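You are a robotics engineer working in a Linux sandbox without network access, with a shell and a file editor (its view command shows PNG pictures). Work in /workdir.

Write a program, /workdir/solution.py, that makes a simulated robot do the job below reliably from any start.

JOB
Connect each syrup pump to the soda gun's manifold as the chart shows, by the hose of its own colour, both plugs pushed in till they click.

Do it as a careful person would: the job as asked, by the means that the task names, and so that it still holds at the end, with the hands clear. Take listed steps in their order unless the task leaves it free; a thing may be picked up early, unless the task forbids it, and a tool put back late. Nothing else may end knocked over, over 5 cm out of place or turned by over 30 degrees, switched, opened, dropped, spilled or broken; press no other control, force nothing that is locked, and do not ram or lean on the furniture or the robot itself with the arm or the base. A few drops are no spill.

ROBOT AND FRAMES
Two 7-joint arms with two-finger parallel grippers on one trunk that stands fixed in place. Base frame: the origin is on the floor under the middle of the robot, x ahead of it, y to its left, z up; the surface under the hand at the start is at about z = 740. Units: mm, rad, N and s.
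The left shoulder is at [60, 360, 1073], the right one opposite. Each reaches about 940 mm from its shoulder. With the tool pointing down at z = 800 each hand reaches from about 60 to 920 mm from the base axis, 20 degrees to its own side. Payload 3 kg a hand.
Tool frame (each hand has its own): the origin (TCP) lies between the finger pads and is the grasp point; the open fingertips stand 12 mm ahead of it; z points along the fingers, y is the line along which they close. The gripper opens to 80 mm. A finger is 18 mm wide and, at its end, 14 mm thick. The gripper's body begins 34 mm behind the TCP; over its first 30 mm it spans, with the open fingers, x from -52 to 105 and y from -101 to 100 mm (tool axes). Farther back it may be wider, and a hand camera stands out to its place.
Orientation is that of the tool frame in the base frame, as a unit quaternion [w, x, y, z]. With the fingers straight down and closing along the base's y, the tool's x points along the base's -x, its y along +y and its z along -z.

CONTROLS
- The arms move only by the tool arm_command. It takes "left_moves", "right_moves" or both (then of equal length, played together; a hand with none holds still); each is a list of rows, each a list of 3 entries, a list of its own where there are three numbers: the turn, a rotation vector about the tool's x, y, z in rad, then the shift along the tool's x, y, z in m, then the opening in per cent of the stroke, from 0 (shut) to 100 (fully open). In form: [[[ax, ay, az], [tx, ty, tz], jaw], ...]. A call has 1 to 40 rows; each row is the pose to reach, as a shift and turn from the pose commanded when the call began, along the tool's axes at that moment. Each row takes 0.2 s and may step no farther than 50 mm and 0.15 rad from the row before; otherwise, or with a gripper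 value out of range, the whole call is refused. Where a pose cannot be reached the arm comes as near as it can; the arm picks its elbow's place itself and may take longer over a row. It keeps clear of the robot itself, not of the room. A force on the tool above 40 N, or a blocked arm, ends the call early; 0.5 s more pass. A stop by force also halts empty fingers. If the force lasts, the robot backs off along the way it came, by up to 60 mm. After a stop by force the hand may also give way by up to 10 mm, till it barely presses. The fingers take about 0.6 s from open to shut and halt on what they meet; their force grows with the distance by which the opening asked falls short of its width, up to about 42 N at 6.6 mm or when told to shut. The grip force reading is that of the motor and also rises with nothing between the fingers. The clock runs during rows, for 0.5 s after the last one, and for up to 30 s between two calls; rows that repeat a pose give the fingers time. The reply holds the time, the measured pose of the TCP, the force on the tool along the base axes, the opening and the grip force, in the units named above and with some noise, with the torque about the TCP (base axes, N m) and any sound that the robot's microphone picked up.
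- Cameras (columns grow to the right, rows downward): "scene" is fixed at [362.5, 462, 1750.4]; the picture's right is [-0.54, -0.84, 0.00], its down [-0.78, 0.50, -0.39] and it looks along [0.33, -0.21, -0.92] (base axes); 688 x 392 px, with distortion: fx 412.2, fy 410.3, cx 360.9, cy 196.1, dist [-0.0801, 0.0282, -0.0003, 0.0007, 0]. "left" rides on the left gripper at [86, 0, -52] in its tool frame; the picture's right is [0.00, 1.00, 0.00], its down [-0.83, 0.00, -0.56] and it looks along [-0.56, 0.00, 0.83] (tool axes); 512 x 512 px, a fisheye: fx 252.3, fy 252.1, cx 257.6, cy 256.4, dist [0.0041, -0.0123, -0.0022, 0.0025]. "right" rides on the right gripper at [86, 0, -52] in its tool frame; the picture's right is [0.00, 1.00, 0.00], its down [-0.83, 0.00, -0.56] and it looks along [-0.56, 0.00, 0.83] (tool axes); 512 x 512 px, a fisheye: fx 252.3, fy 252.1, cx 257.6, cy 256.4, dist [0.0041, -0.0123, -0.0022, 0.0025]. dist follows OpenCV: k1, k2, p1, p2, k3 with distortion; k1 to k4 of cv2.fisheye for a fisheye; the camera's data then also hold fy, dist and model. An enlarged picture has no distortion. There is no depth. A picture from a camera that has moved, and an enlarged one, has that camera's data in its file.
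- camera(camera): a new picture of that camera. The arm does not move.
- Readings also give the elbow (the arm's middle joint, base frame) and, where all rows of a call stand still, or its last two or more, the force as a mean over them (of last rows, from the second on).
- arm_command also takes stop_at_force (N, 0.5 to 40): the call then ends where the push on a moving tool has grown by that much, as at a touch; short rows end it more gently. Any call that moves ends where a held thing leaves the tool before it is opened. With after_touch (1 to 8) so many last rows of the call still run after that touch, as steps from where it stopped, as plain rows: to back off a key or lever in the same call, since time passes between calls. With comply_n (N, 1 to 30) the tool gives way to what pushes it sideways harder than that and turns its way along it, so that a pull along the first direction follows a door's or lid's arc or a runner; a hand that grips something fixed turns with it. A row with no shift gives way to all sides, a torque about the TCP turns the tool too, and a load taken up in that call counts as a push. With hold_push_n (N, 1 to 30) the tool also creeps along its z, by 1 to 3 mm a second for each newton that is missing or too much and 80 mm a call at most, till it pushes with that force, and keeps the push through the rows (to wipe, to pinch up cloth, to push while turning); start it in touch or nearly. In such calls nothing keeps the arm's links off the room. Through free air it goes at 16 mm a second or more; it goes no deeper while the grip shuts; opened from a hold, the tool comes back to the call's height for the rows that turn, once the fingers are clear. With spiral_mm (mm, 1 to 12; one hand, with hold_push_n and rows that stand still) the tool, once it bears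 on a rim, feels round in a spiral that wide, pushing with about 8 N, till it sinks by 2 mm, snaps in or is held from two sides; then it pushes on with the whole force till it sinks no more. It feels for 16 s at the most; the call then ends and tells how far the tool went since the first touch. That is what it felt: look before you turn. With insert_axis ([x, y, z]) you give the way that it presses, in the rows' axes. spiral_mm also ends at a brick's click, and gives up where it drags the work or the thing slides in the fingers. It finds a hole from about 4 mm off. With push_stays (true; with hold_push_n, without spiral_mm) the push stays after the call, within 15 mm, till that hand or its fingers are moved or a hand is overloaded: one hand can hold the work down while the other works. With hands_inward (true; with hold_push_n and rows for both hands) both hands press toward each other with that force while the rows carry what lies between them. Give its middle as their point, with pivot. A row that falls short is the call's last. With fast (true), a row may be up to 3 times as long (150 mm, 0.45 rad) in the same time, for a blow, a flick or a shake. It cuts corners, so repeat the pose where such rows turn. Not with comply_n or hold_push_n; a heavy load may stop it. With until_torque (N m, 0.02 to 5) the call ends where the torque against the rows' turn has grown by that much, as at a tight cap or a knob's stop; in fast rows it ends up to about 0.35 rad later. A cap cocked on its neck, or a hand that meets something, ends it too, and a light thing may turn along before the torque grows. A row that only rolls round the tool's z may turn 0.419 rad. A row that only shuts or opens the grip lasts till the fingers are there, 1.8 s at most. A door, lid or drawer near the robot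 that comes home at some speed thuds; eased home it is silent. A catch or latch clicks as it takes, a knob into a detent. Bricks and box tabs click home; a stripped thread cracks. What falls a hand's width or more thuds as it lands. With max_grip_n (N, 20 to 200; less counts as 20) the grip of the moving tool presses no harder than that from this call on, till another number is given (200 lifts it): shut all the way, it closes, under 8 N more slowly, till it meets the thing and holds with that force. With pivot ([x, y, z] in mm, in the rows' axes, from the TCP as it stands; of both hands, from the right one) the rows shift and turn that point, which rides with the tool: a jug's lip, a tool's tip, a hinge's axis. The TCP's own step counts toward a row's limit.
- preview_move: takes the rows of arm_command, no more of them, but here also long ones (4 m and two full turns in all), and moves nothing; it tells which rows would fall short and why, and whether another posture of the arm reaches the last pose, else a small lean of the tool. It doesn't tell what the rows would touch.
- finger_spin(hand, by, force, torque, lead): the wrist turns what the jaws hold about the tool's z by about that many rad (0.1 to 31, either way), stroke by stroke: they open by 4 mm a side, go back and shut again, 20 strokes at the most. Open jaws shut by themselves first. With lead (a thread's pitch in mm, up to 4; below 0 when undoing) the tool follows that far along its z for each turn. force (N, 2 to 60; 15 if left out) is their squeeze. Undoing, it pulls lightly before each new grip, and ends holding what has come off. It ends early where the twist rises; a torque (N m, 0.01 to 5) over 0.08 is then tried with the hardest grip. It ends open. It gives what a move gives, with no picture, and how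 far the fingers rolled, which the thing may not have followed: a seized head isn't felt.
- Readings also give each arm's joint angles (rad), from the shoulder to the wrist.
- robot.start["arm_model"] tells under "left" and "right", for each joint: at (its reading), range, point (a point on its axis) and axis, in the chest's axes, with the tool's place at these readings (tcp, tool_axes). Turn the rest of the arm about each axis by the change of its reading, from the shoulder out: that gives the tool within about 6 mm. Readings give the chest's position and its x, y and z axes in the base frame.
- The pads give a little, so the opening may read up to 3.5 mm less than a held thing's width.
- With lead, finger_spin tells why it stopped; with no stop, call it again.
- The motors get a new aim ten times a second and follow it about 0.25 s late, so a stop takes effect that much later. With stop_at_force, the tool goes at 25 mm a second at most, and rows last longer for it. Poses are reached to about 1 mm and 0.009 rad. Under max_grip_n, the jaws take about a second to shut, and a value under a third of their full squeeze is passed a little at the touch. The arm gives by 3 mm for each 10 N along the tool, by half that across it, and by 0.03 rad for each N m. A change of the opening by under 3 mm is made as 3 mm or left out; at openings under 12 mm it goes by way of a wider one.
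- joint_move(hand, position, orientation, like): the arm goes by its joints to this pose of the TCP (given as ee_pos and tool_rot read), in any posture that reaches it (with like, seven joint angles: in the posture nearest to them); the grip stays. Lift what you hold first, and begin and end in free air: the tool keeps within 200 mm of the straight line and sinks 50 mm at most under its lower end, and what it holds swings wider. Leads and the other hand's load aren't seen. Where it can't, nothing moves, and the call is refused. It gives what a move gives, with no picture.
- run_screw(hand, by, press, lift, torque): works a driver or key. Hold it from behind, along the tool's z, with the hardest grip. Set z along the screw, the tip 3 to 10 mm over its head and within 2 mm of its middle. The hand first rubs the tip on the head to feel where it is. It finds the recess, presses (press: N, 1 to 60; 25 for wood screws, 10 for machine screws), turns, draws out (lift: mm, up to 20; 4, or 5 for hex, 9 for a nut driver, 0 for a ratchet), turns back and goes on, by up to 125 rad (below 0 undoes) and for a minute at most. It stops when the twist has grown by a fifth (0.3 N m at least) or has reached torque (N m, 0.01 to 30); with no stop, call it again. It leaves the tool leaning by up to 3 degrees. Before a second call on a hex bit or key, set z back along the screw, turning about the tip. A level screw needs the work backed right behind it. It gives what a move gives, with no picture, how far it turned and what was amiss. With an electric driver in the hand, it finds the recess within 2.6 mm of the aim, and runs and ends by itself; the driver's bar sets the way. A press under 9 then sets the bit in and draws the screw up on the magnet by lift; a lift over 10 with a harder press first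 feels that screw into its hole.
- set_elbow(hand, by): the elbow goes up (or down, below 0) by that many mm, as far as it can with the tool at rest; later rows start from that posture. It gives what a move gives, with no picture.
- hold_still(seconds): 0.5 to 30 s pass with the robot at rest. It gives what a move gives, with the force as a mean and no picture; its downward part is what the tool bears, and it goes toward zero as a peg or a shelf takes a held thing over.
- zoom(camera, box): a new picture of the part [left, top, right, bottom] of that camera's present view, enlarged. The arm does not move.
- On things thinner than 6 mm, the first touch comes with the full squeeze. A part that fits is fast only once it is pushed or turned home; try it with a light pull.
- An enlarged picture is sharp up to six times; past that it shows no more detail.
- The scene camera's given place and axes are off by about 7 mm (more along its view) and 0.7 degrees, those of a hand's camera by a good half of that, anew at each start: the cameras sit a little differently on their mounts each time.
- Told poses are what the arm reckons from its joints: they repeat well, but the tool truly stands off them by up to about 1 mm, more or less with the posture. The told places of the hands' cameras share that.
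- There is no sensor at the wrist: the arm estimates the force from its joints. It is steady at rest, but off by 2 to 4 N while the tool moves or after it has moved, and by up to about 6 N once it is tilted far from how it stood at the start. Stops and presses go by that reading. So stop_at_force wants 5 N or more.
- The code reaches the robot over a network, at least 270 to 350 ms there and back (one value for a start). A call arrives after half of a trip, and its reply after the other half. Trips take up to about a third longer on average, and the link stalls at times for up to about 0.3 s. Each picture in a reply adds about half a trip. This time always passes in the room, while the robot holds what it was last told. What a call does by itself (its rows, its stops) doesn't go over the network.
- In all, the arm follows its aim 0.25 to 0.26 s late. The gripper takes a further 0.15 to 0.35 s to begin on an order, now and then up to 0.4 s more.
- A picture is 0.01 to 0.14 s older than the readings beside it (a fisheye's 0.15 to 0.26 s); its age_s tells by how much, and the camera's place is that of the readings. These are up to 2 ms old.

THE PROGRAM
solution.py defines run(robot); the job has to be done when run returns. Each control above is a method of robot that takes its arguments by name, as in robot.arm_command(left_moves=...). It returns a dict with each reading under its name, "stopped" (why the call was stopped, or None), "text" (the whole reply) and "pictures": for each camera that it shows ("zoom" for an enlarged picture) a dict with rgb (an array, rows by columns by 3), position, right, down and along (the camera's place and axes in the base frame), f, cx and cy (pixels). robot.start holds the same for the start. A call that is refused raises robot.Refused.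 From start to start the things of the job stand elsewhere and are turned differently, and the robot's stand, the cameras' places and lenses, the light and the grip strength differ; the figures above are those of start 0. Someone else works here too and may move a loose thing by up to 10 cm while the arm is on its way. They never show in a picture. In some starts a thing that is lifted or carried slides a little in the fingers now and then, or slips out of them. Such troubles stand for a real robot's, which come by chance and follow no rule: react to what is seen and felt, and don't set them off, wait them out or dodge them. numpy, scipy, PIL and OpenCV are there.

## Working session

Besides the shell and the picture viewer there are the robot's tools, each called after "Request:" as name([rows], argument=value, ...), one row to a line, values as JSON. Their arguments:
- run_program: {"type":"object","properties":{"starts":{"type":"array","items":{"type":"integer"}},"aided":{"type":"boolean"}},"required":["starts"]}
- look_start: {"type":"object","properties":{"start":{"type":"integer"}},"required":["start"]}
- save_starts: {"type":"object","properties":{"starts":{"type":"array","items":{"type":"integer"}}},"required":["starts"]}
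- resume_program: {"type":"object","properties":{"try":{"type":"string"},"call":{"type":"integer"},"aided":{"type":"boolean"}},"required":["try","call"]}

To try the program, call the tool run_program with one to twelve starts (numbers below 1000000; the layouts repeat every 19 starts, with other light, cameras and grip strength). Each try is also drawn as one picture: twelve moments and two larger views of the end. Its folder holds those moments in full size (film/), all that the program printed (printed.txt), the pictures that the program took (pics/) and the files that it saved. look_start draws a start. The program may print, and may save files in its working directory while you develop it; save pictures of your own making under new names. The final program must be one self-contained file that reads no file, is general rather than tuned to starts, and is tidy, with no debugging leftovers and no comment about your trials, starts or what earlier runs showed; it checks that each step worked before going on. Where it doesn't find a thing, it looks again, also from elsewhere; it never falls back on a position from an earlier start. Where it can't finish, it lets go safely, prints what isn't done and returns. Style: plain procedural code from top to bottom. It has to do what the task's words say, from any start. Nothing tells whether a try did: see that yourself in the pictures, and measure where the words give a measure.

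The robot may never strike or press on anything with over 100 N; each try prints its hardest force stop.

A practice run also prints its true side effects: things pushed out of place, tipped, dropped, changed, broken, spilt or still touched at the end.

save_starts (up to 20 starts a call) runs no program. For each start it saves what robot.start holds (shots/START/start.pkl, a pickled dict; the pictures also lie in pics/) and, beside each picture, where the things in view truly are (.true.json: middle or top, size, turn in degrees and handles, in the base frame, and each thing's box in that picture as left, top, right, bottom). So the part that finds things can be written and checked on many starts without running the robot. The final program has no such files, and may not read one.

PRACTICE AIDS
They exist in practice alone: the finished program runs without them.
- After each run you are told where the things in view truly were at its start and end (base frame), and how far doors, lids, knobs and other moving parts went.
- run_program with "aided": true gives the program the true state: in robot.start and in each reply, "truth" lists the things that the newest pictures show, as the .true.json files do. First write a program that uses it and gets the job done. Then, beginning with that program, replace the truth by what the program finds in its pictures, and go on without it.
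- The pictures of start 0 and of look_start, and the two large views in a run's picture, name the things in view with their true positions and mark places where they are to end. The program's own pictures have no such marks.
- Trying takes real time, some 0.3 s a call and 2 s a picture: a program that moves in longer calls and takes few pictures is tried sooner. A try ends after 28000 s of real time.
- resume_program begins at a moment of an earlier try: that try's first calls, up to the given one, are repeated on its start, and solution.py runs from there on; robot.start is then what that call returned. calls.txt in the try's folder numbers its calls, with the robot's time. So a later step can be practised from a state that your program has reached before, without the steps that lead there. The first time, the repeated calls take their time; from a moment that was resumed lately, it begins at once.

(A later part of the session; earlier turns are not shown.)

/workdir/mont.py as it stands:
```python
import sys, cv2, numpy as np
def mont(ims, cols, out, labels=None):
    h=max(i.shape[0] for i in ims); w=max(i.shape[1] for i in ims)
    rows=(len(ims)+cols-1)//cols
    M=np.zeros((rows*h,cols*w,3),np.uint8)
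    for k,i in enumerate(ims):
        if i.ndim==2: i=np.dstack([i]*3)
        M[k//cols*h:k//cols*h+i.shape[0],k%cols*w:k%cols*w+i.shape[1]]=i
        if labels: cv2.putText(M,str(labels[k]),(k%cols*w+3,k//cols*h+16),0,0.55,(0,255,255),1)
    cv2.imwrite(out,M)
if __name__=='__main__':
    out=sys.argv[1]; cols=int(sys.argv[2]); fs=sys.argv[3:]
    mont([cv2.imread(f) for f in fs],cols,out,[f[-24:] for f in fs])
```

View /workdir/v/a.png

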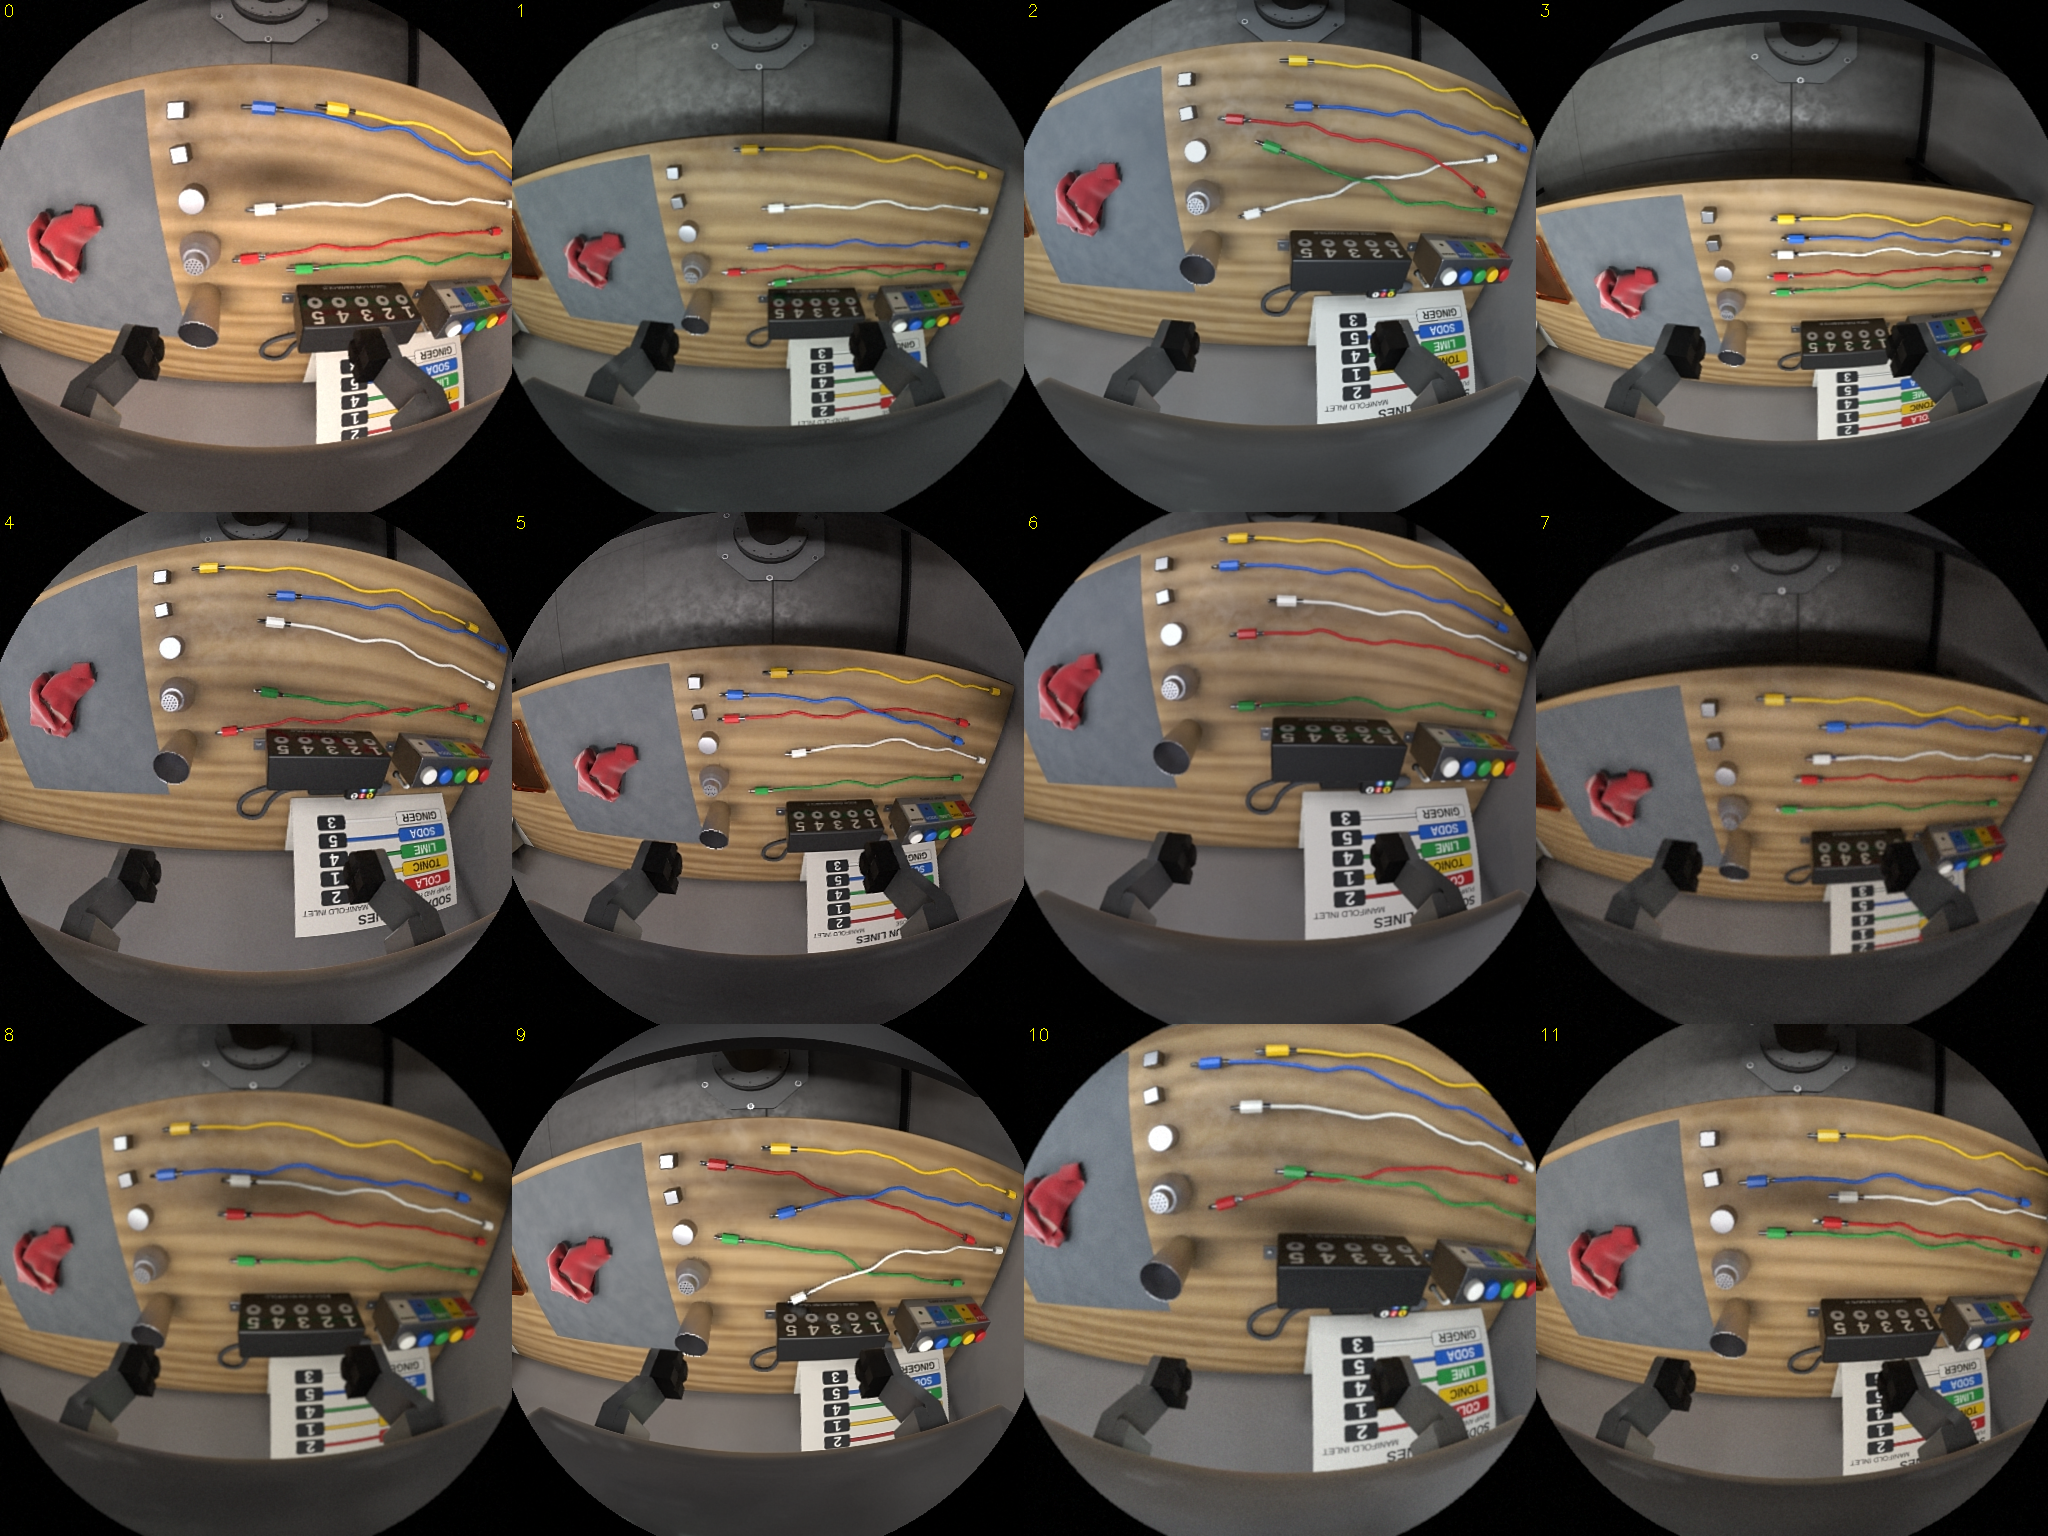

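```bash
cd /workdir; cat > base.py <<'E'
import numpy as np, cv2, pickle
from scipy.spatial.transform import Rotation as Rot, Slerp
CMD={}
LAST={}
def quat_R(q): return Rot.from_quat([q[1],q[2],q[3],q[0]]).as_matrix()
def R_quat(R):
    q=Rot.from_matrix(R).as_quat(); return [q[3],q[0],q[1],q[2]]
DOWN=np.diag([-1.,1,-1])
def ori(yaw=0,pitch=0):
    # pitch>0: fingers lean away from the camera side
    return Rot.from_euler('z',yaw,degrees=True).as_matrix()@Rot.from_euler('y',-pitch,degrees=True).as_matrix()@DOWN
def init(robot):
    for h in ('left','right'):
        CMD[h]=[np.array(robot.start[h+'_ee_pos'],float),quat_R(robot.start[h+'_tool_rot']),robot.start[h+'_opening']/0.8]
def rows_to(h,p,R,jaw,step=40,n=None):
    p0,R0,j0=CMD[h]
    rv=Rot.from_matrix(R0.T@R).as_rotvec(); d=R0.T@(p-p0)
    if n is None: n=max(1,int(np.ceil(max(np.linalg.norm(d)/step,np.linalg.norm(rv)/0.13))))
    return [[list(rv*k/n),list(d*k/n/1000),float(min(100,jaw))] for k in range(1,n+1)]
def move(robot,h,p,R=None,jaw=None,step=40,hold=0,**kw):
    p=np.array(p,float); R=CMD[h][1] if R is None else R; jaw=CMD[h][2] if jaw is None else jaw
    rows=rows_to(h,p,R,jaw,step); rows+=[rows[-1]]*hold
    r=robot.arm_command(**{h+'_moves':rows},**kw)
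    CMD[h]=[p,R,jaw]
    if r['stopped']:
        CMD[h]=[np.array(r[h+'_ee_pos']),quat_R(r[h+'_tool_rot']),jaw]
    print(h,'->',np.round(p,1),'got',r[h+'_ee_pos'],r[h+'_tool_rot'],'F',r[h+'_contact_force'],'open',r[h+'_opening'],'stop',r['stopped'],'t',r['time'],list(r['pictures']), r[h+'_joint angles'])
    return r
E
cat base.py > solution.py; cat >> solution.py <<'E'
def run(robot):
    init(robot)
    out=[]
    def shot(h,zooms=()):
        r=robot.camera(camera=h); out.append(r)
        for z in zooms:
            r=robot.zoom(camera=h,box=z); out.append(r)
    r=move(robot,'right',[640,110,900],ori(0,25)); print(r['text'])
    shot('right',[[156,156,356,356]])
    print(out[-1]['text'])
    move(robot,'right',[700,110,850],ori(0,30))
    shot('right',[[156,156,356,356]])
    move(robot,'right',[650,-30,790],ori(0,0))
    shot('right',[[156,156,356,356]])
    move(robot,'right',[650,-30,900],ori(0,0))
    move(robot,'right',[550,-150,950],ori(0,0))
    move(robot,'left',[640,400,900],ori(0,25))
    shot('left',[[156,156,356,356]])
    move(robot,'left',[700,400,850],ori(0,30))
    shot('left',[[156,156,356,356]])
    r=robot.zoom(camera='scene',box=[200,80,440,250]); out.append(r)
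    pickle.dump(out,open('out.pkl','wb'))
E
```

```text
(no output)
```

Request:
run_program(starts=[0], aided=true)

```text
start 0: the program ran to its end; ended at 19 s after 18 calls; force stops 0; side effects: none; picture: runs/002_start0/film.png
truly, at the start (base frame, mm): red hose middle [690.0, 201.0, 744.0]; red hose plug middle [654.0, 451.0, 748.0], turned 8.0 degrees; red hose plug middle [726.0, -50.0, 748.0], turned -172.0 degrees; yellow hose middle [508.0, 312.0, 744.0]; yellow hose plug middle [517.0, 565.0, 748.0], turned -2.0 degrees; yellow hose plug middle [500.0, 59.0, 748.0], turned 178.0 degrees; green hose middle [728.0, 289.0, 744.0]; green hose plug middle [713.0, 541.0, 748.0], turned 4.0 degrees; green hose plug middle [744.0, 36.0, 748.0], turned -176.0 degrees; blue hose middle [525.0, 221.0, 744.0]; blue hose plug middle [544.0, 473.0, 748.0], turned -4.0 degrees; blue hose plug middle [505.0, -31.0, 748.0], turned 176.0 degrees; white hose middle [615.0, 224.0, 744.0]; white hose plug middle [587.0, 475.0, 748.0], turned 6.0 degrees; white hose plug middle [642.0, -28.0, 748.0], turned -174.0 degrees; steel cap middle [625.0, -125.0, 752.0], turned 90.0 degrees
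truly, at the end (base frame, mm): red hose middle [690.0, 201.0, 744.0]; red hose plug middle [654.0, 451.0, 748.0], turned 8.0 degrees; red hose plug middle [726.0, -50.0, 748.0], turned -172.0 degrees; yellow hose middle [508.0, 312.0, 744.0]; yellow hose plug middle [517.0, 565.0, 748.0], turned -2.0 degrees; yellow hose plug middle [500.0, 59.0, 748.0], turned 178.0 degrees; green hose middle [728.0, 289.0, 744.0]; green hose plug middle [713.0, 541.0, 748.0], turned 4.0 degrees; green hose plug middle [744.0, 36.0, 748.0], turned -176.0 degrees; blue hose middle [525.0, 221.0, 744.0]; blue hose plug middle [544.0, 473.0, 748.0], turned -4.0 degrees; blue hose plug middle [505.0, -31.0, 748.0], turned 176.0 degrees; white hose middle [615.0, 224.0, 744.0]; white hose plug middle [587.0, 475.0, 748.0], turned 6.0 degrees; white hose plug middle [642.0, -28.0, 748.0], turned -174.0 degrees; steel cube middle [560.0, -135.0, 752.0], turned -84.0 degrees
right -> [640. 110. 900.] got [639.8, 110.2, 900.3] [0.216, -0.001, 0.976, 0.0] F [-0.7, 0.3, -0.6] open 80.1 stop None t 1.9 [] [0.773, 0.675, -0.08, 1.637, -0.457, 0.545, 1.077]
time: 1.9
left_ee_pos: [401.0, 430.7, 1129.8]
left_tool_rot: [0.0, 0.0, 1.0, 0.0]
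left_contact_force: [-0.1, 0.5, -2.3]
left_torque: [0.0, -0.16, -0.11]
left_opening: 80.1
left_finger_force: 0.1
left_joint angles: [-0.157, -0.668, -0.038, 2.541, -0.026, 1.269, -0.18]
left_elbow: [-70.0, 342.9, 1372.0]
right_ee_pos: [639.8, 110.2, 900.3]
right_tool_rot: [0.216, -0.001, 0.976, 0.0]
right_contact_force: [-0.7, 0.3, -0.6]
right_torque: [0.01, -0.27, 0.06]
right_opening: 80.1
right_finger_force: 0.0
right_joint angles: [0.773, 0.675, -0.08, 1.637, -0.457, 0.545, 1.077]
right_elbow: [252.0, -182.0, 1268.0]
right joints allow a turn about the tool's z of: [1.745, -5.061]
chest position: [-0.2, 0.3, 1072.9]
chest axes: [[1.0, 0.0001, 0.0], [-0.0001, 1.0, -0.0001], [0.0, 0.0001, 1.0]]
2.28 times; it has an f, cx and cy of its own
right -> [700. 110. 850.] got [699.4, 110.0, 850.5] [0.258, -0.001, 0.966, 0.0] F [-1.8, 0.3, -0.8] open 80.1 stop None t 4.3 [] [0.763, 0.894, -0.141, 1.424, -0.492, 0.466, 1.098]
right -> [650. -30. 790.] got [650.1, -30.1, 790.1] [-0.001, -0.001, 1.0, 0.001] F [0.4, 0.9, -0.7] open 80.1 stop None t 7.5 [] [0.353, 0.785, 0.175, 1.674, -0.188, 0.7, 0.62]
right -> [650. -30. 900.] got [650.2, -30.6, 900.6] [-0.001, 0.0, 1.0, 0.001] F [-0.9, 0.7, -1.1] open 80.1 stop None t 10.1 [] [0.332, 0.586, 0.204, 1.695, -0.145, 0.874, 0.595]
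right -> [ 550. -150.  950.] got [549.7, -150.2, 950.1] [0.0, -0.001, 1.0, 0.002] F [-0.9, 0.1, 0.4] open 80.1 stop None t 11.9 [] [0.192, 0.12, 0.215, 2.26, -0.033, 0.763, 0.426]
left -> [640. 400. 900.] got [638.8, 399.7, 899.8] [0.213, 0.0, 0.977, 0.001] F [-1.6, 0.5, -0.2] open 80.1 stop None t 14.6 [] [-0.075, 0.276, 0.03, 2.386, 0.19, 0.052, -0.234]
left -> [700. 400. 850.] got [700.0, 400.5, 850.4] [0.256, -0.002, 0.967, 0.001] F [0.0, -0.4, 0.7] open 80.1 stop None t 17.0 [] [-0.126, 0.532, 0.094, 2.187, 0.206, -0.096, -0.265]
```

```bash
cd /workdir; ls -R runs/002_start0; cat runs/002_start0/calls.txt; python3 mont.py v/a.png 4 runs/002_start0/pics/*.png
```

```text
runs/002_start0:
calls.txt
film
film.png
out.pkl
pics
printed.txt
solution.py

runs/002_start0/film:
00_0s.png
01_0s.png
02_5s.png
03_5s.png
04_5s.png
05_12s.png
06_12s.png
07_17s.png
08_17s.png
09_17s.png
10_19s.png
11_19s.png

runs/002_start0/pics:
000_left.json
000_left.png
000_right.json
000_right.png
000_scene.json
000_scene.png
002_right.json
002_right.png
003_zoom.json
003_zoom.png
005_right.json
005_right.png
006_zoom.json
006_zoom.png
009_right.json
009_right.png
010_zoom.json
010_zoom.png
015_left.json
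015_left.png
016_zoom.json
016_zoom.png
019_left.json
019_left.png
020_zoom.json
020_zoom.png
021_zoom.json
021_zoom.png
1 1.9 s arm_command
2 2.3 s camera
3 2.8 s zoom
4 4.3 s arm_command
5 4.7 s camera
6 5.3 s zoom
7 7.5 s arm_command
8 7.9 s camera
9 8.4 s zoom
10 10.1 s arm_command
11 11.9 s arm_command
12 14.6 s arm_command
13 15.1 s camera
14 15.6 s zoom
15 17.0 s arm_command
16 17.3 s camera
17 17.9 s zoom
18 18.4 s zoom
```

View /workdir/v/a.png

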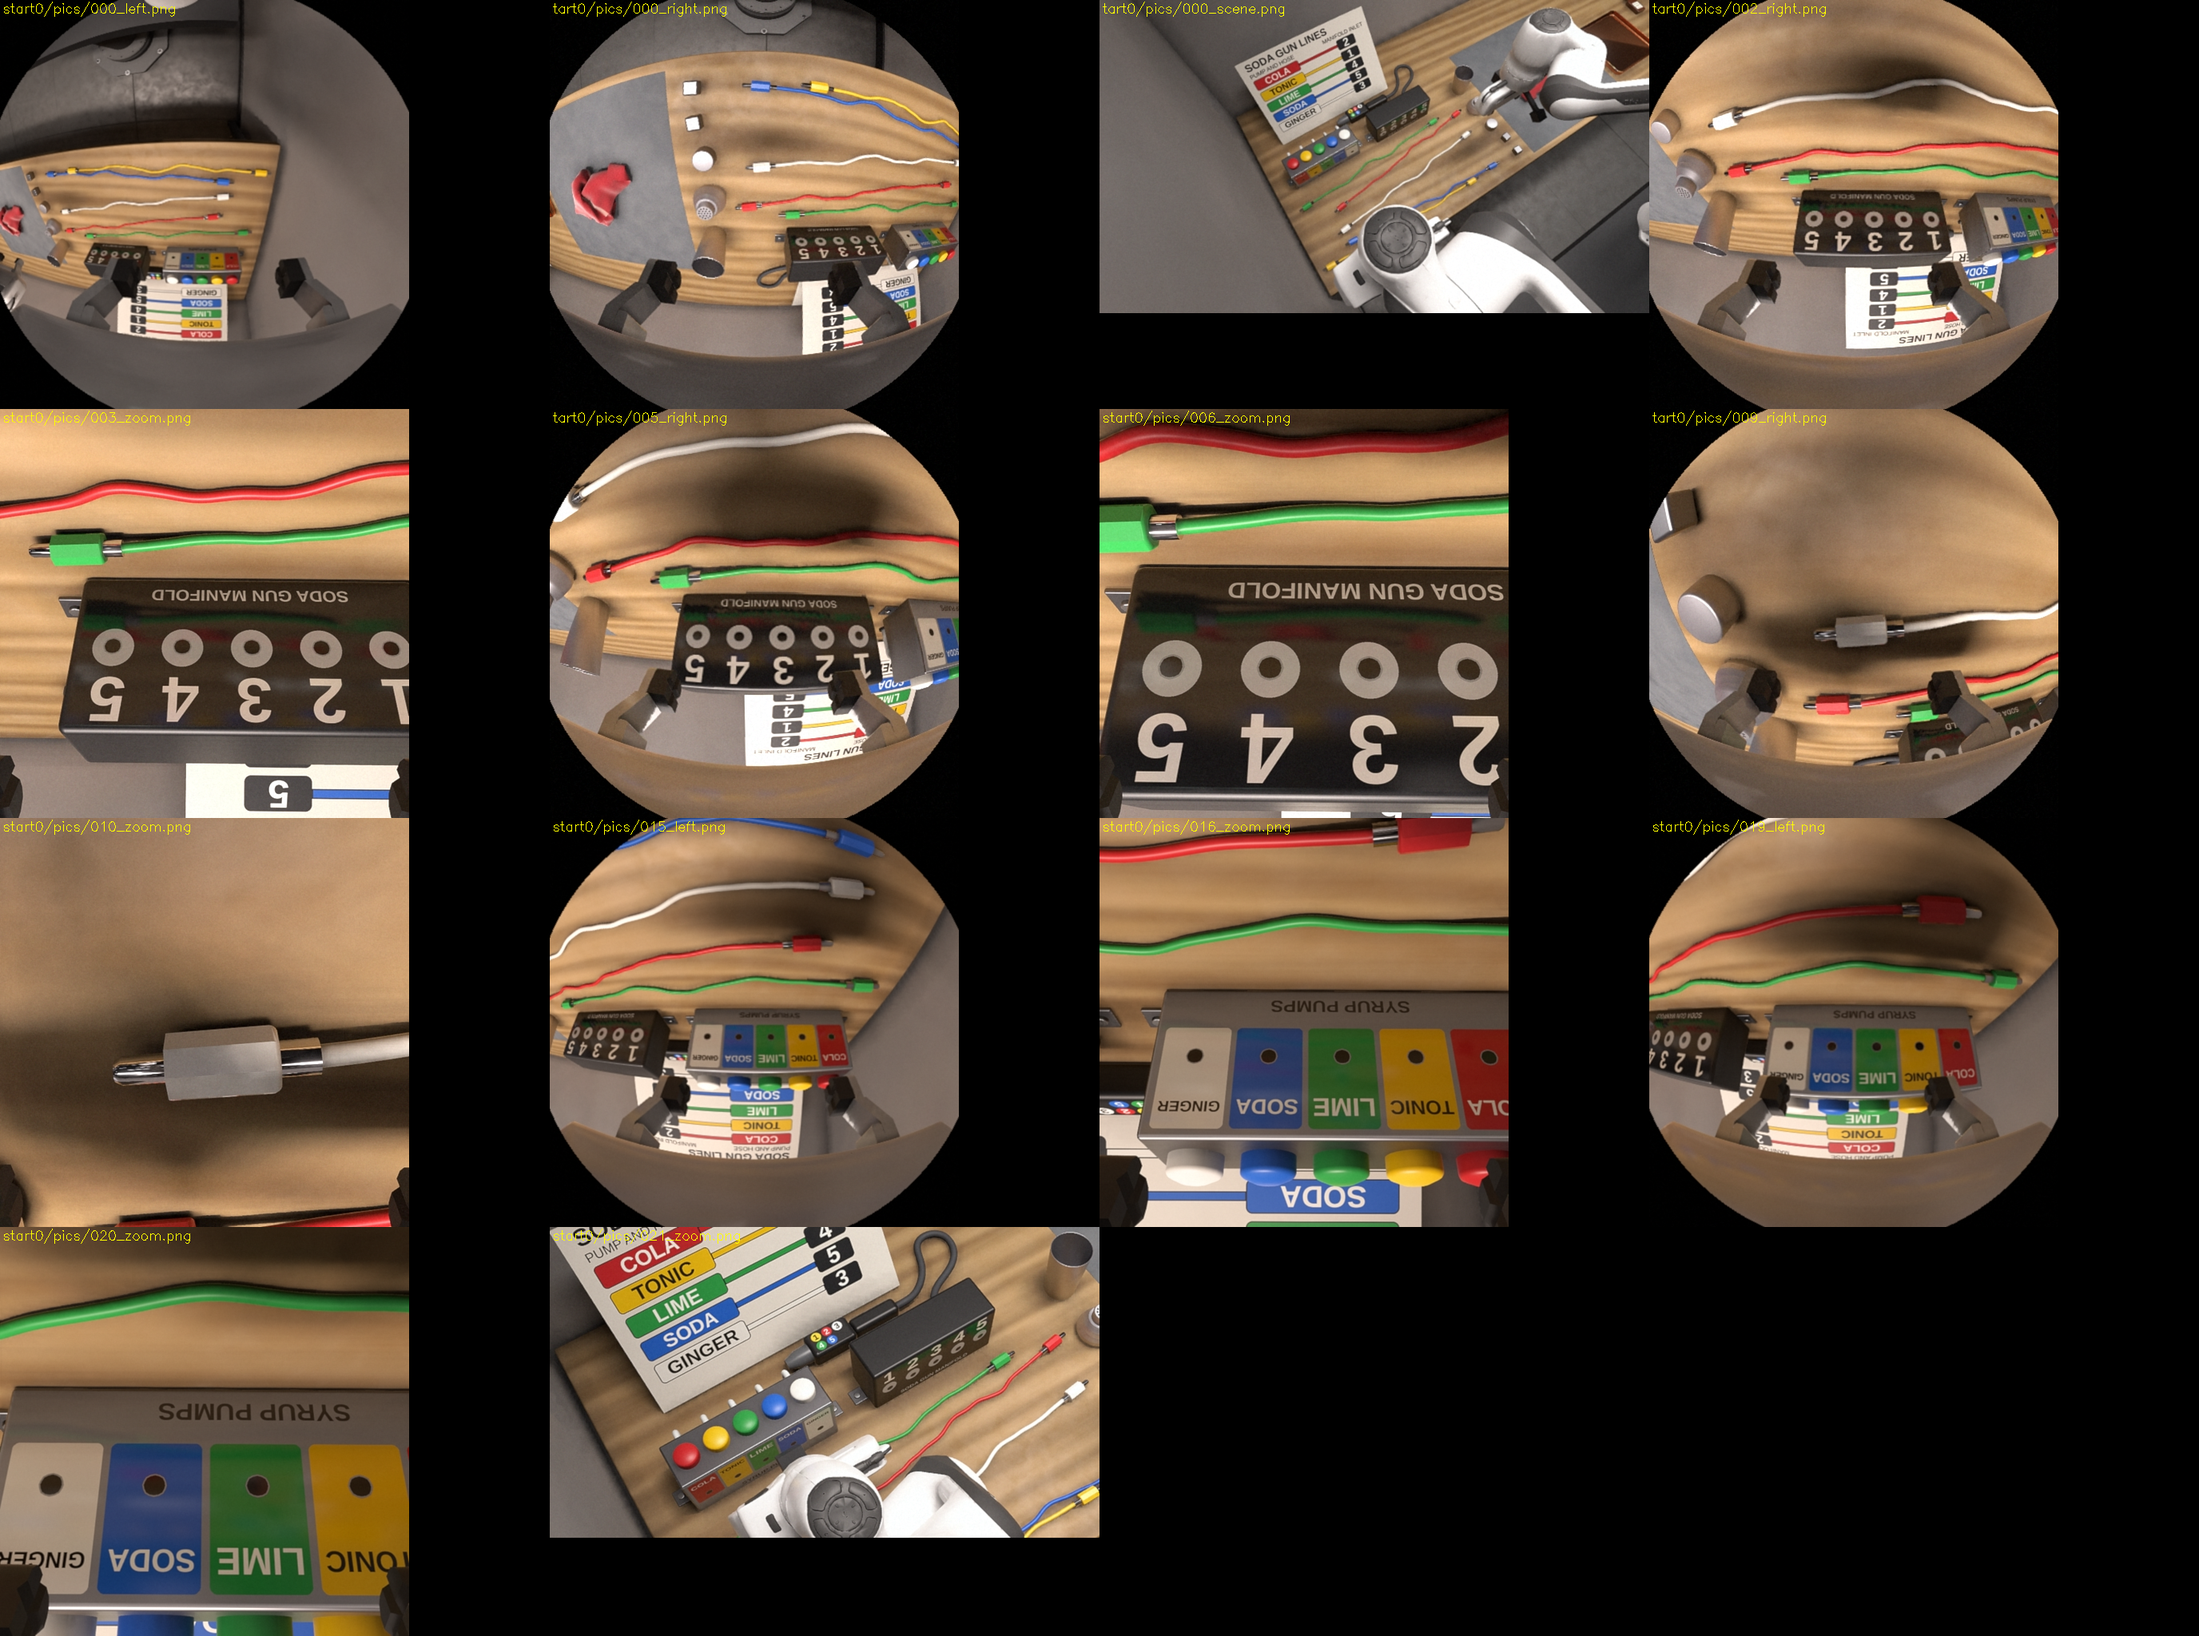

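View /workdir/runs/002_start0/pics/010_zoom.png

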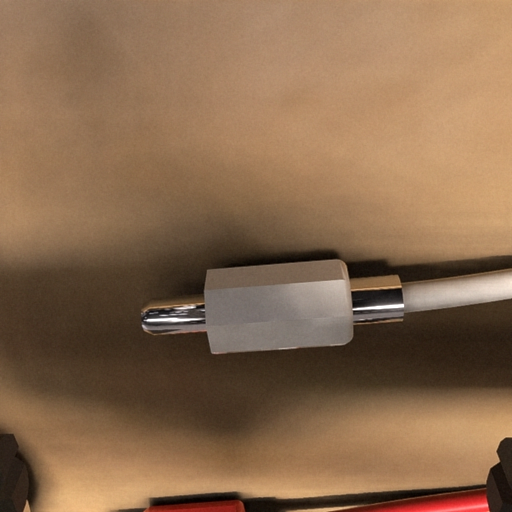

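```bash
cd /workdir; cat runs/002_start0/pics/010_zoom.json; echo; cat runs/002_start0/pics/009_right.json; echo; cat > geo.py <<'E'
import numpy as np, cv2, json
def load(path):
    p=json.load(open(path+'.json'))
    for k in ('position','right','down','along'): p[k]=np.array(p[k],float)
    p['rgb']=cv2.imread(path+'.png')[:,:,::-1].copy()
    return p
def axes(p): return np.array([p['right'],p['down'],p['along']],float)
def project(p,P):
    P=np.asarray(P,float); c=(P-p['position'])@axes(p).T
    fx=p['f']; fy=p.get('fy',fx); m=p.get('model')
    if m=='fisheye':
        r=np.hypot(c[...,0],c[...,1]); th=np.arctan2(r,c[...,2]); k=p['dist']; t2=th*th
        s=th*(1+t2*(k[0]+t2*(k[1]+t2*(k[2]+t2*k[3]))))/np.maximum(r,1e-9)
        x=c[...,0]*s; y=c[...,1]*s
    else:
        x=c[...,0]/c[...,2]; y=c[...,1]/c[...,2]
        if m=='radial':
            k1,k2,p1,p2,k3=p['dist']; r2=x*x+y*y; g=1+r2*(k1+r2*(k2+r2*k3))
            x,y=x*g+2*p1*x*y+p2*(r2+2*x*x), y*g+p1*(r2+2*y*y)+2*p2*x*y
    return np.stack([p['cx']+fx*x,p['cy']+fy*y],-1)
def rays(p,uv):
    uv=np.asarray(uv,float); fx=p['f']; fy=p.get('fy',fx)
    x=(uv[...,0]-p['cx'])/fx; y=(uv[...,1]-p['cy'])/fy
    if p.get('model')=='fisheye':
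        rd=np.hypot(x,y); th=rd.copy(); k=p['dist']
        for _ in range(8):
            t2=th*th; th=rd/(1+t2*(k[0]+t2*(k[1]+t2*(k[2]+t2*k[3]))))
        s=np.sin(th)/np.maximum(rd,1e-9); c=np.stack([x*s,y*s,np.cos(th)],-1)
    else:
        c=np.stack([x,y,np.ones_like(x)],-1); c/=np.linalg.norm(c,axis=-1,keepdims=True)
    return c@axes(p)
def tri(obs):
    A=np.zeros((3,3)); b=np.zeros(3)
    for p,uv in obs:
        d=rays(p,uv); M=np.eye(3)-np.outer(d,d); A+=M; b+=M@p['position']
    X=np.linalg.solve(A,b)
    return X,[np.round(project(p,X)-uv,1) for p,uv in obs]
def ortho(p,o,a,b,nu,nv,res):
    u,v=np.meshgrid(np.arange(nu)*res,np.arange(nv)*res)
    P=np.array(o,float)+u[...,None]*np.array(a,float)+v[...,None]*np.array(b,float)
    m=project(p,P).astype(np.float32)
    return cv2.remap(p['rgb'],m[...,0],m[...,1],cv2.INTER_LINEAR)
E
python3 - <<'E'
from geo import *
D='runs/002_start0/pics/'
def holes(p):
    g=cv2.GaussianBlur(p['rgb'].max(2),(0,0),1).astype(np.float32)
    bh=cv2.morphologyEx(g,cv2.MORPH_BLACKHAT,cv2.getStructuringElement(cv2.MORPH_ELLIPSE,(41,41)))
    n,l,st,c=cv2.connectedComponentsWithStats((bh>35).astype(np.uint8))
    return [(np.round(c[i],1),st[i,2:]) for i in range(1,n) if 150<st[i,4]<1200 and st[i,4]>0.7*st[i,2]*st[i,3] and 0.7<st[i,2]/st[i,3]<1.4]
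for f in ['003_zoom','006_zoom','016_zoom','020_zoom']:
    p=load(D+f); print(f,p['f'],p['cx'],p['cy'],holes(p))
E
```

```text
{"position": [563.6, -31.4, 843.0], "right": [0.0011, 1.0, 0.0002], "down": [0.8278, -0.001, 0.5611], "along": [0.5611, -0.0004, -0.8278], "f": 575.3, "cx": 260.3, "cy": 257.0, "age_s": 0.222}
{"position": [563.6, -31.4, 843.0], "right": [0.001, 1.0, 0.0003], "down": [0.8279, -0.001, 0.5608], "along": [0.5608, -0.0003, -0.8279], "f": 252.3, "cx": 257.6, "cy": 256.4, "fy": 252.1, "dist": [0.0041, -0.0123, -0.0022, 0.0025], "model": "fisheye", "age_s": 0.241}
003_zoom 575.3 260.3 257.0 [(array([140.8, 296.1]), array([ 21,  19, 314], dtype=int32)), (array([227.8, 297.1]), array([ 22,  19, 326], dtype=int32)), (array([314.9, 297.9]), array([ 21,  19, 324], dtype=int32)), (array([402.1, 298.8]), array([ 21,  19, 323], dtype=int32)), (array([489.3, 299.4]), array([ 22,  19, 319], dtype=int32)), (array([  8.3, 443.3]), array([ 19,  23, 333], dtype=int32))]
006_zoom 575.3 260.3 257.0 [(array([214.4, 226.6]), array([ 14,  14, 159], dtype=int32)), (array([370.2, 229.3]), array([ 12,  17, 166], dtype=int32)), (array([472.3, 229. ]), array([ 14,  15, 161], dtype=int32)), (array([ 89.4, 322. ]), array([ 30,  28, 660], dtype=int32)), (array([213.2, 323.5]), array([ 31,  28, 677], dtype=int32)), (array([337.3, 324.6]), array([ 31,  28, 687], dtype=int32)), (array([461.8, 325.8]), array([ 31,  29, 690], dtype=int32)), (array([ 83.3, 408.5]), array([ 43,  31, 945], dtype=int32)), (array([503.7, 453.7]), array([ 16,  15, 176], dtype=int32))]
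016_zoom 575.3 260.3 257.0 [(array([119.1, 297.2]), array([ 21,  19, 324], dtype=int32)), (array([211.3, 297.6]), array([ 18,  16, 226], dtype=int32)), (array([303.3, 298.1]), array([ 17,  15, 198], dtype=int32)), (array([395.3, 298.7]), array([ 21,  19, 314], dtype=int32)), (array([487.1, 299.1]), array([ 19,  17, 258], dtype=int32)), (array([484.1, 362.8]), array([ 16,  14, 164], dtype=int32)), (array([294. , 473.7]), array([ 15,  18, 229], dtype=int32))]
020_zoom 575.3 260.3 257.0 [(array([ 63.6, 322.3]), array([ 30,  29, 671], dtype=int32)), (array([450.7, 324.4]), array([ 30,  28, 647], dtype=int32)), (array([193., 323.]), array([ 26,  23, 475], dtype=int32)), (array([321.4, 323.8]), array([ 24,  22, 419], dtype=int32)), (array([360.8, 418.8]), array([ 23,  30, 574], dtype=int32)), (array([174.9, 416.9]), array([ 14,  19, 214], dtype=int32)), (array([204., 417.]), array([ 16,  19, 249], dtype=int32))]
```

```bash
cd /workdir; python3 - <<'E'
from geo import *
from mont import mont
D='runs/002_start0/pics/'
a,b,c,d=[load(D+f) for f in ['003_zoom','006_zoom','016_zoom','020_zoom']]
for u,v in [((140.8,296.1),(89.4,322)),((227.8,297.1),(213.2,323.5)),((314.9,297.9),(337.3,324.6)),((402.1,298.8),(461.8,325.8))]:
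    print(tri([(a,u),(b,v)]))
for u,v in [((119.1,297.2),(63.6,322.3)),((211.3,297.6),(193,323)),((303.3,298.1),(321.4,323.8)),((395.3,298.7),(450.7,324.4))]:
    print(tri([(c,u),(d,v)]))
p=load(D+'010_zoom')
for uv in [(140,319),(207,314),(352,302),(404,298),(275,264),(283,349),(175,299),(177,334),(378,277),(380,322),(450,277),(452,306)]:
    r=rays(p,uv); print(uv,p['position']+r*(748.5-p['position'][2])/r[2])
E
```

```text
(array([780.08619603,  52.01377593, 789.23051572]), [array([-0.8, -0.1]), array([1.2, 0.2])])
(array([782.63550778,  92.74902415, 788.6653488 ]), [array([-0.6,  0.3]), array([ 0.8, -0.4])])
(array([783.5903224 , 134.2865673 , 788.65688101]), [array([-0. ,  0.4]), array([ 0. , -0.6])])
(array([781.95970655, 175.37609212, 789.77777261]), [array([0.4, 0.1]), array([-0.6, -0.2])])
(array([781.67291272, 333.76899388, 787.29182255]), [array([0.5, 0.7]), array([-0.8, -1. ])])
(array([779.00271902, 377.35473805, 788.66909661]), [array([0.4, 0.3]), array([-0.6, -0.4])])
(array([778.20999442, 419.76271908, 789.28412533]), [array([-0.4,  0.1]), array([ 0.4, -0.2])])
(array([780.32220666, 462.84027156, 788.65383501]), [array([-0.6,  0.3]), array([ 0.8, -0.5])])
(140, 319) [643.65598907 -57.21370419 748.5       ]
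(207, 314) [642.28811125 -42.79865849 748.5       ]
(352, 302) [639.07014162 -12.24188001 748.5       ]
(404, 298) [638.01960362  -1.49257698 748.5       ]
(275, 264) [629.34977488 -28.50621565 748.5       ]
(283, 349) [652.39711833 -26.4196142  748.5       ]
(175, 299) [638.22453892 -49.26359087 748.5       ]
(177, 334) [647.93183803 -49.64491073 748.5       ]
(378, 277) [632.59418727  -7.53052717 748.5       ]
(380, 322) [644.56159724  -5.73980296 748.5       ]
(450, 277) [632.61242039   7.1033072  748.5       ]
(452, 306) [640.17153849   8.91475109 748.5       ]
```

```bash
cd /workdir; python3 - <<'E'
from geo import *
from mont import mont
D='runs/002_start0/pics/'
ims=[]
for f in ['002_right','005_right','015_left','019_left','000_right']:
    p=load(D+f)
    im=ortho(p,[781,600,880],[0,-1,0],[0,0,-1],1300,320,0.5)[:,:,::-1].copy()
    for z in range(740,880,20): cv2.line(im,(0,(880-z)*2),(15,(880-z)*2),(0,255,255)); cv2.putText(im,str(z),(18,(880-z)*2+4),0,0.4,(0,255,255))
    for y in range(0,600,50): cv2.line(im,((600-y)*2,305),((600-y)*2,320),(0,255,255)); cv2.putText(im,str(y),((600-y)*2,300),0,0.4,(0,255,255))
    ims.append(im)
mont(ims,1,'v/a.png')
E
```

```text
(no output)
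```

View /workdir/v/a.png

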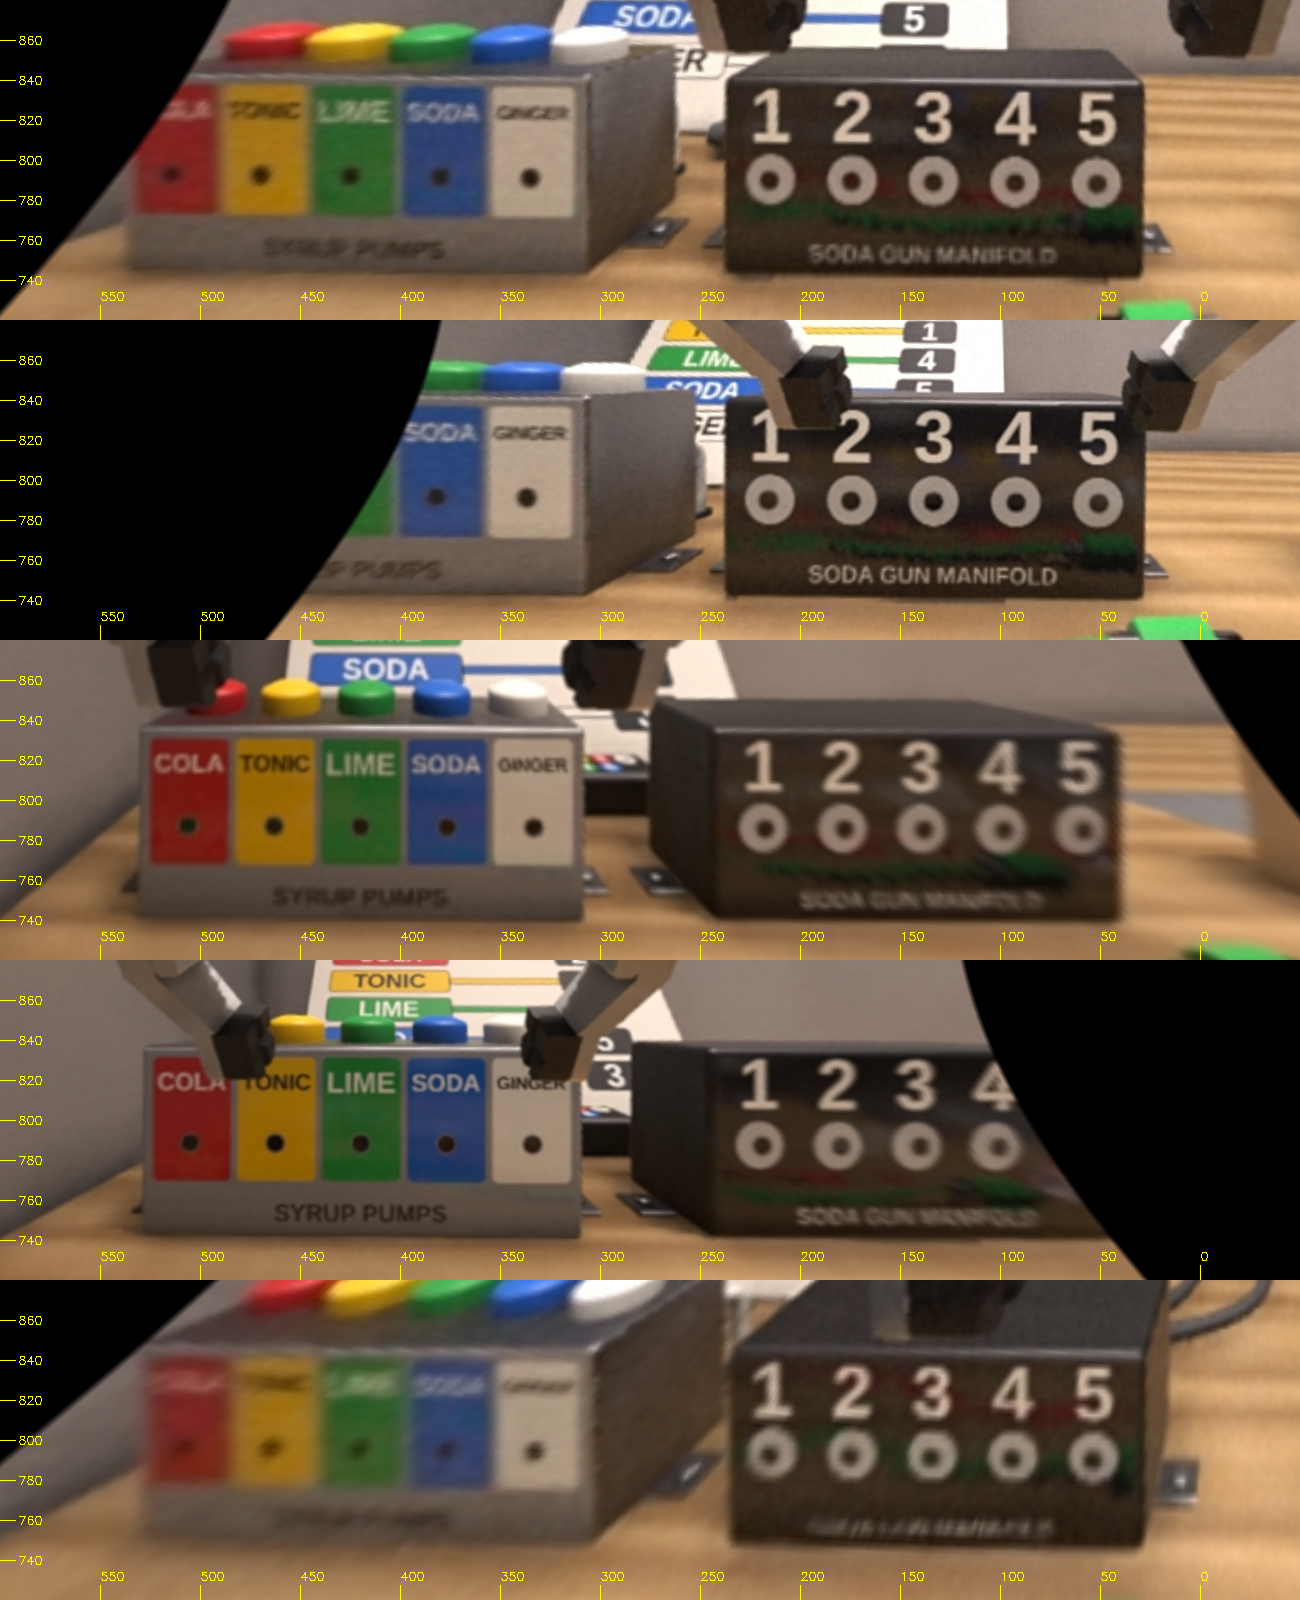

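View /workdir/runs/002_start0/film.png

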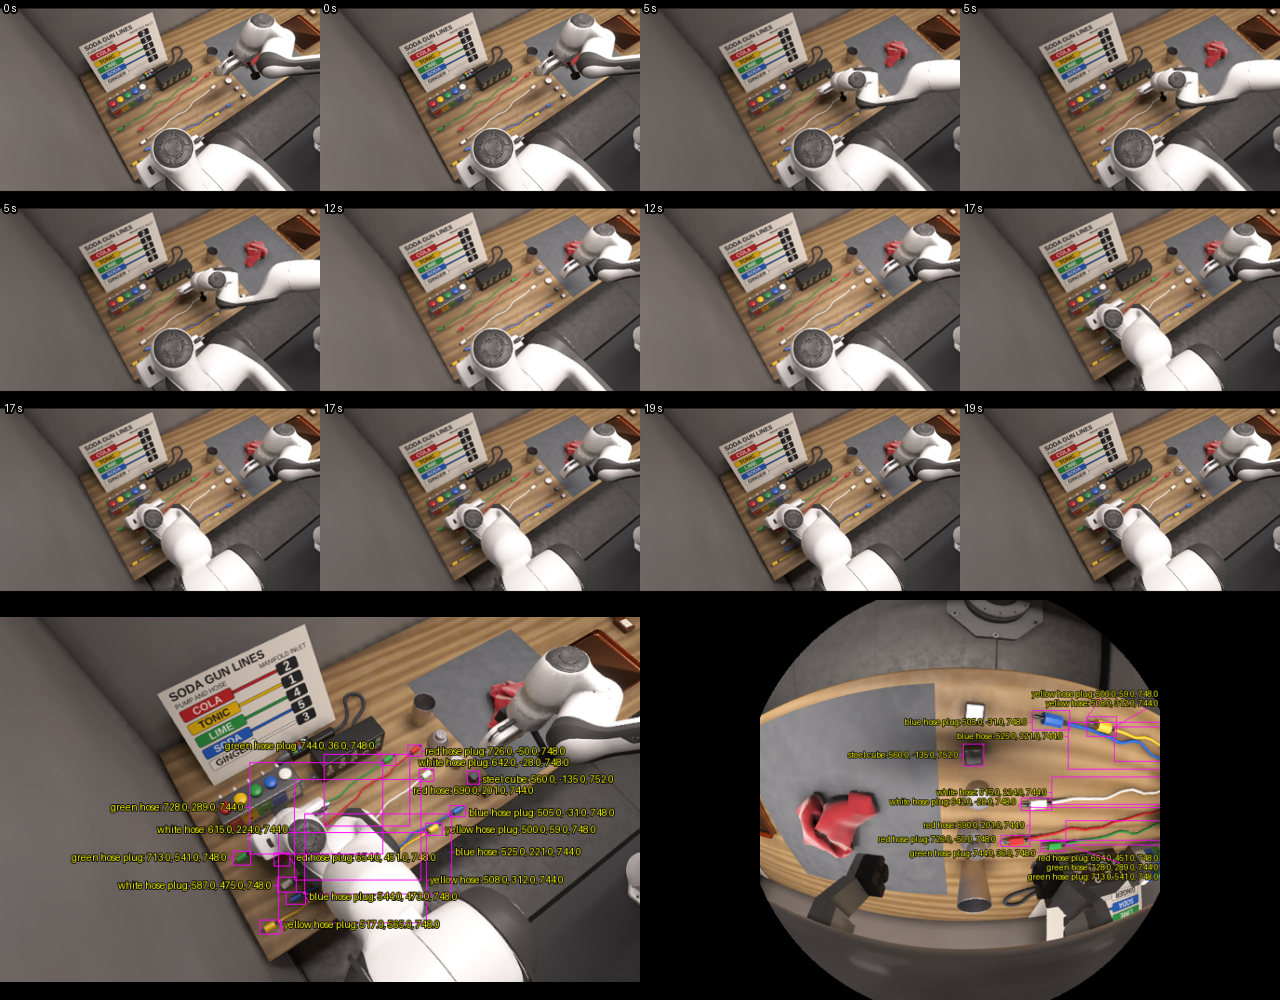

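```bash
cd /workdir; cat base.py geo.py > solution.py; cat >> solution.py <<'E'
def run(robot):
    init(robot)
    out=[]
    sc=robot.start['pictures']['scene']
    def shot(P,w):
        u,v=project(sc,P)
        r=robot.zoom(camera='scene',box=[int(max(0,u-w)),int(max(0,v-w)),int(u+w),int(v+w)]); out.append(r)
    move(robot,'left',[400,450,1150],ori(0,0))
    r=move(robot,'right',[437,0,950],ori(0,0),jaw=21)
    shot([437,0,1000],95); shot([437,0,970],40)
    r=move(robot,'right',[437,0,950],ori(90,0),jaw=21)
    shot([437,0,1000],95); shot([437,0,970],40)
    r=move(robot,'right',[437,0,950],ori(90,0),jaw=60,hold=3)
    shot([437,0,970],40)
    robot.camera(camera='right')
    r=move(robot,'right',[437,0,950],ori(90,0),jaw=0,hold=5)
    robot.camera(camera='right')
    r=move(robot,'right',[560,150,950],ori(180,-30),jaw=40,hold=2)
    robot.camera(camera='right');robot.camera(camera='scene')
    r=move(robot,'right',[600,150,790],ori(180,-30),jaw=40,hold=2)
    robot.camera(camera='right');robot.camera(camera='scene')
    r=move(robot,'left',[450,500,950],ori(-90,-30),jaw=40,hold=2)
    robot.camera(camera='left');robot.camera(camera='scene')
    r=move(robot,'left',[600,500,850],ori(-179,-30),jaw=40,hold=2)
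    robot.camera(camera='left');robot.camera(camera='scene')
    pickle.dump(out,open('out.pkl','wb'))
E
```

```text
(no output)
```

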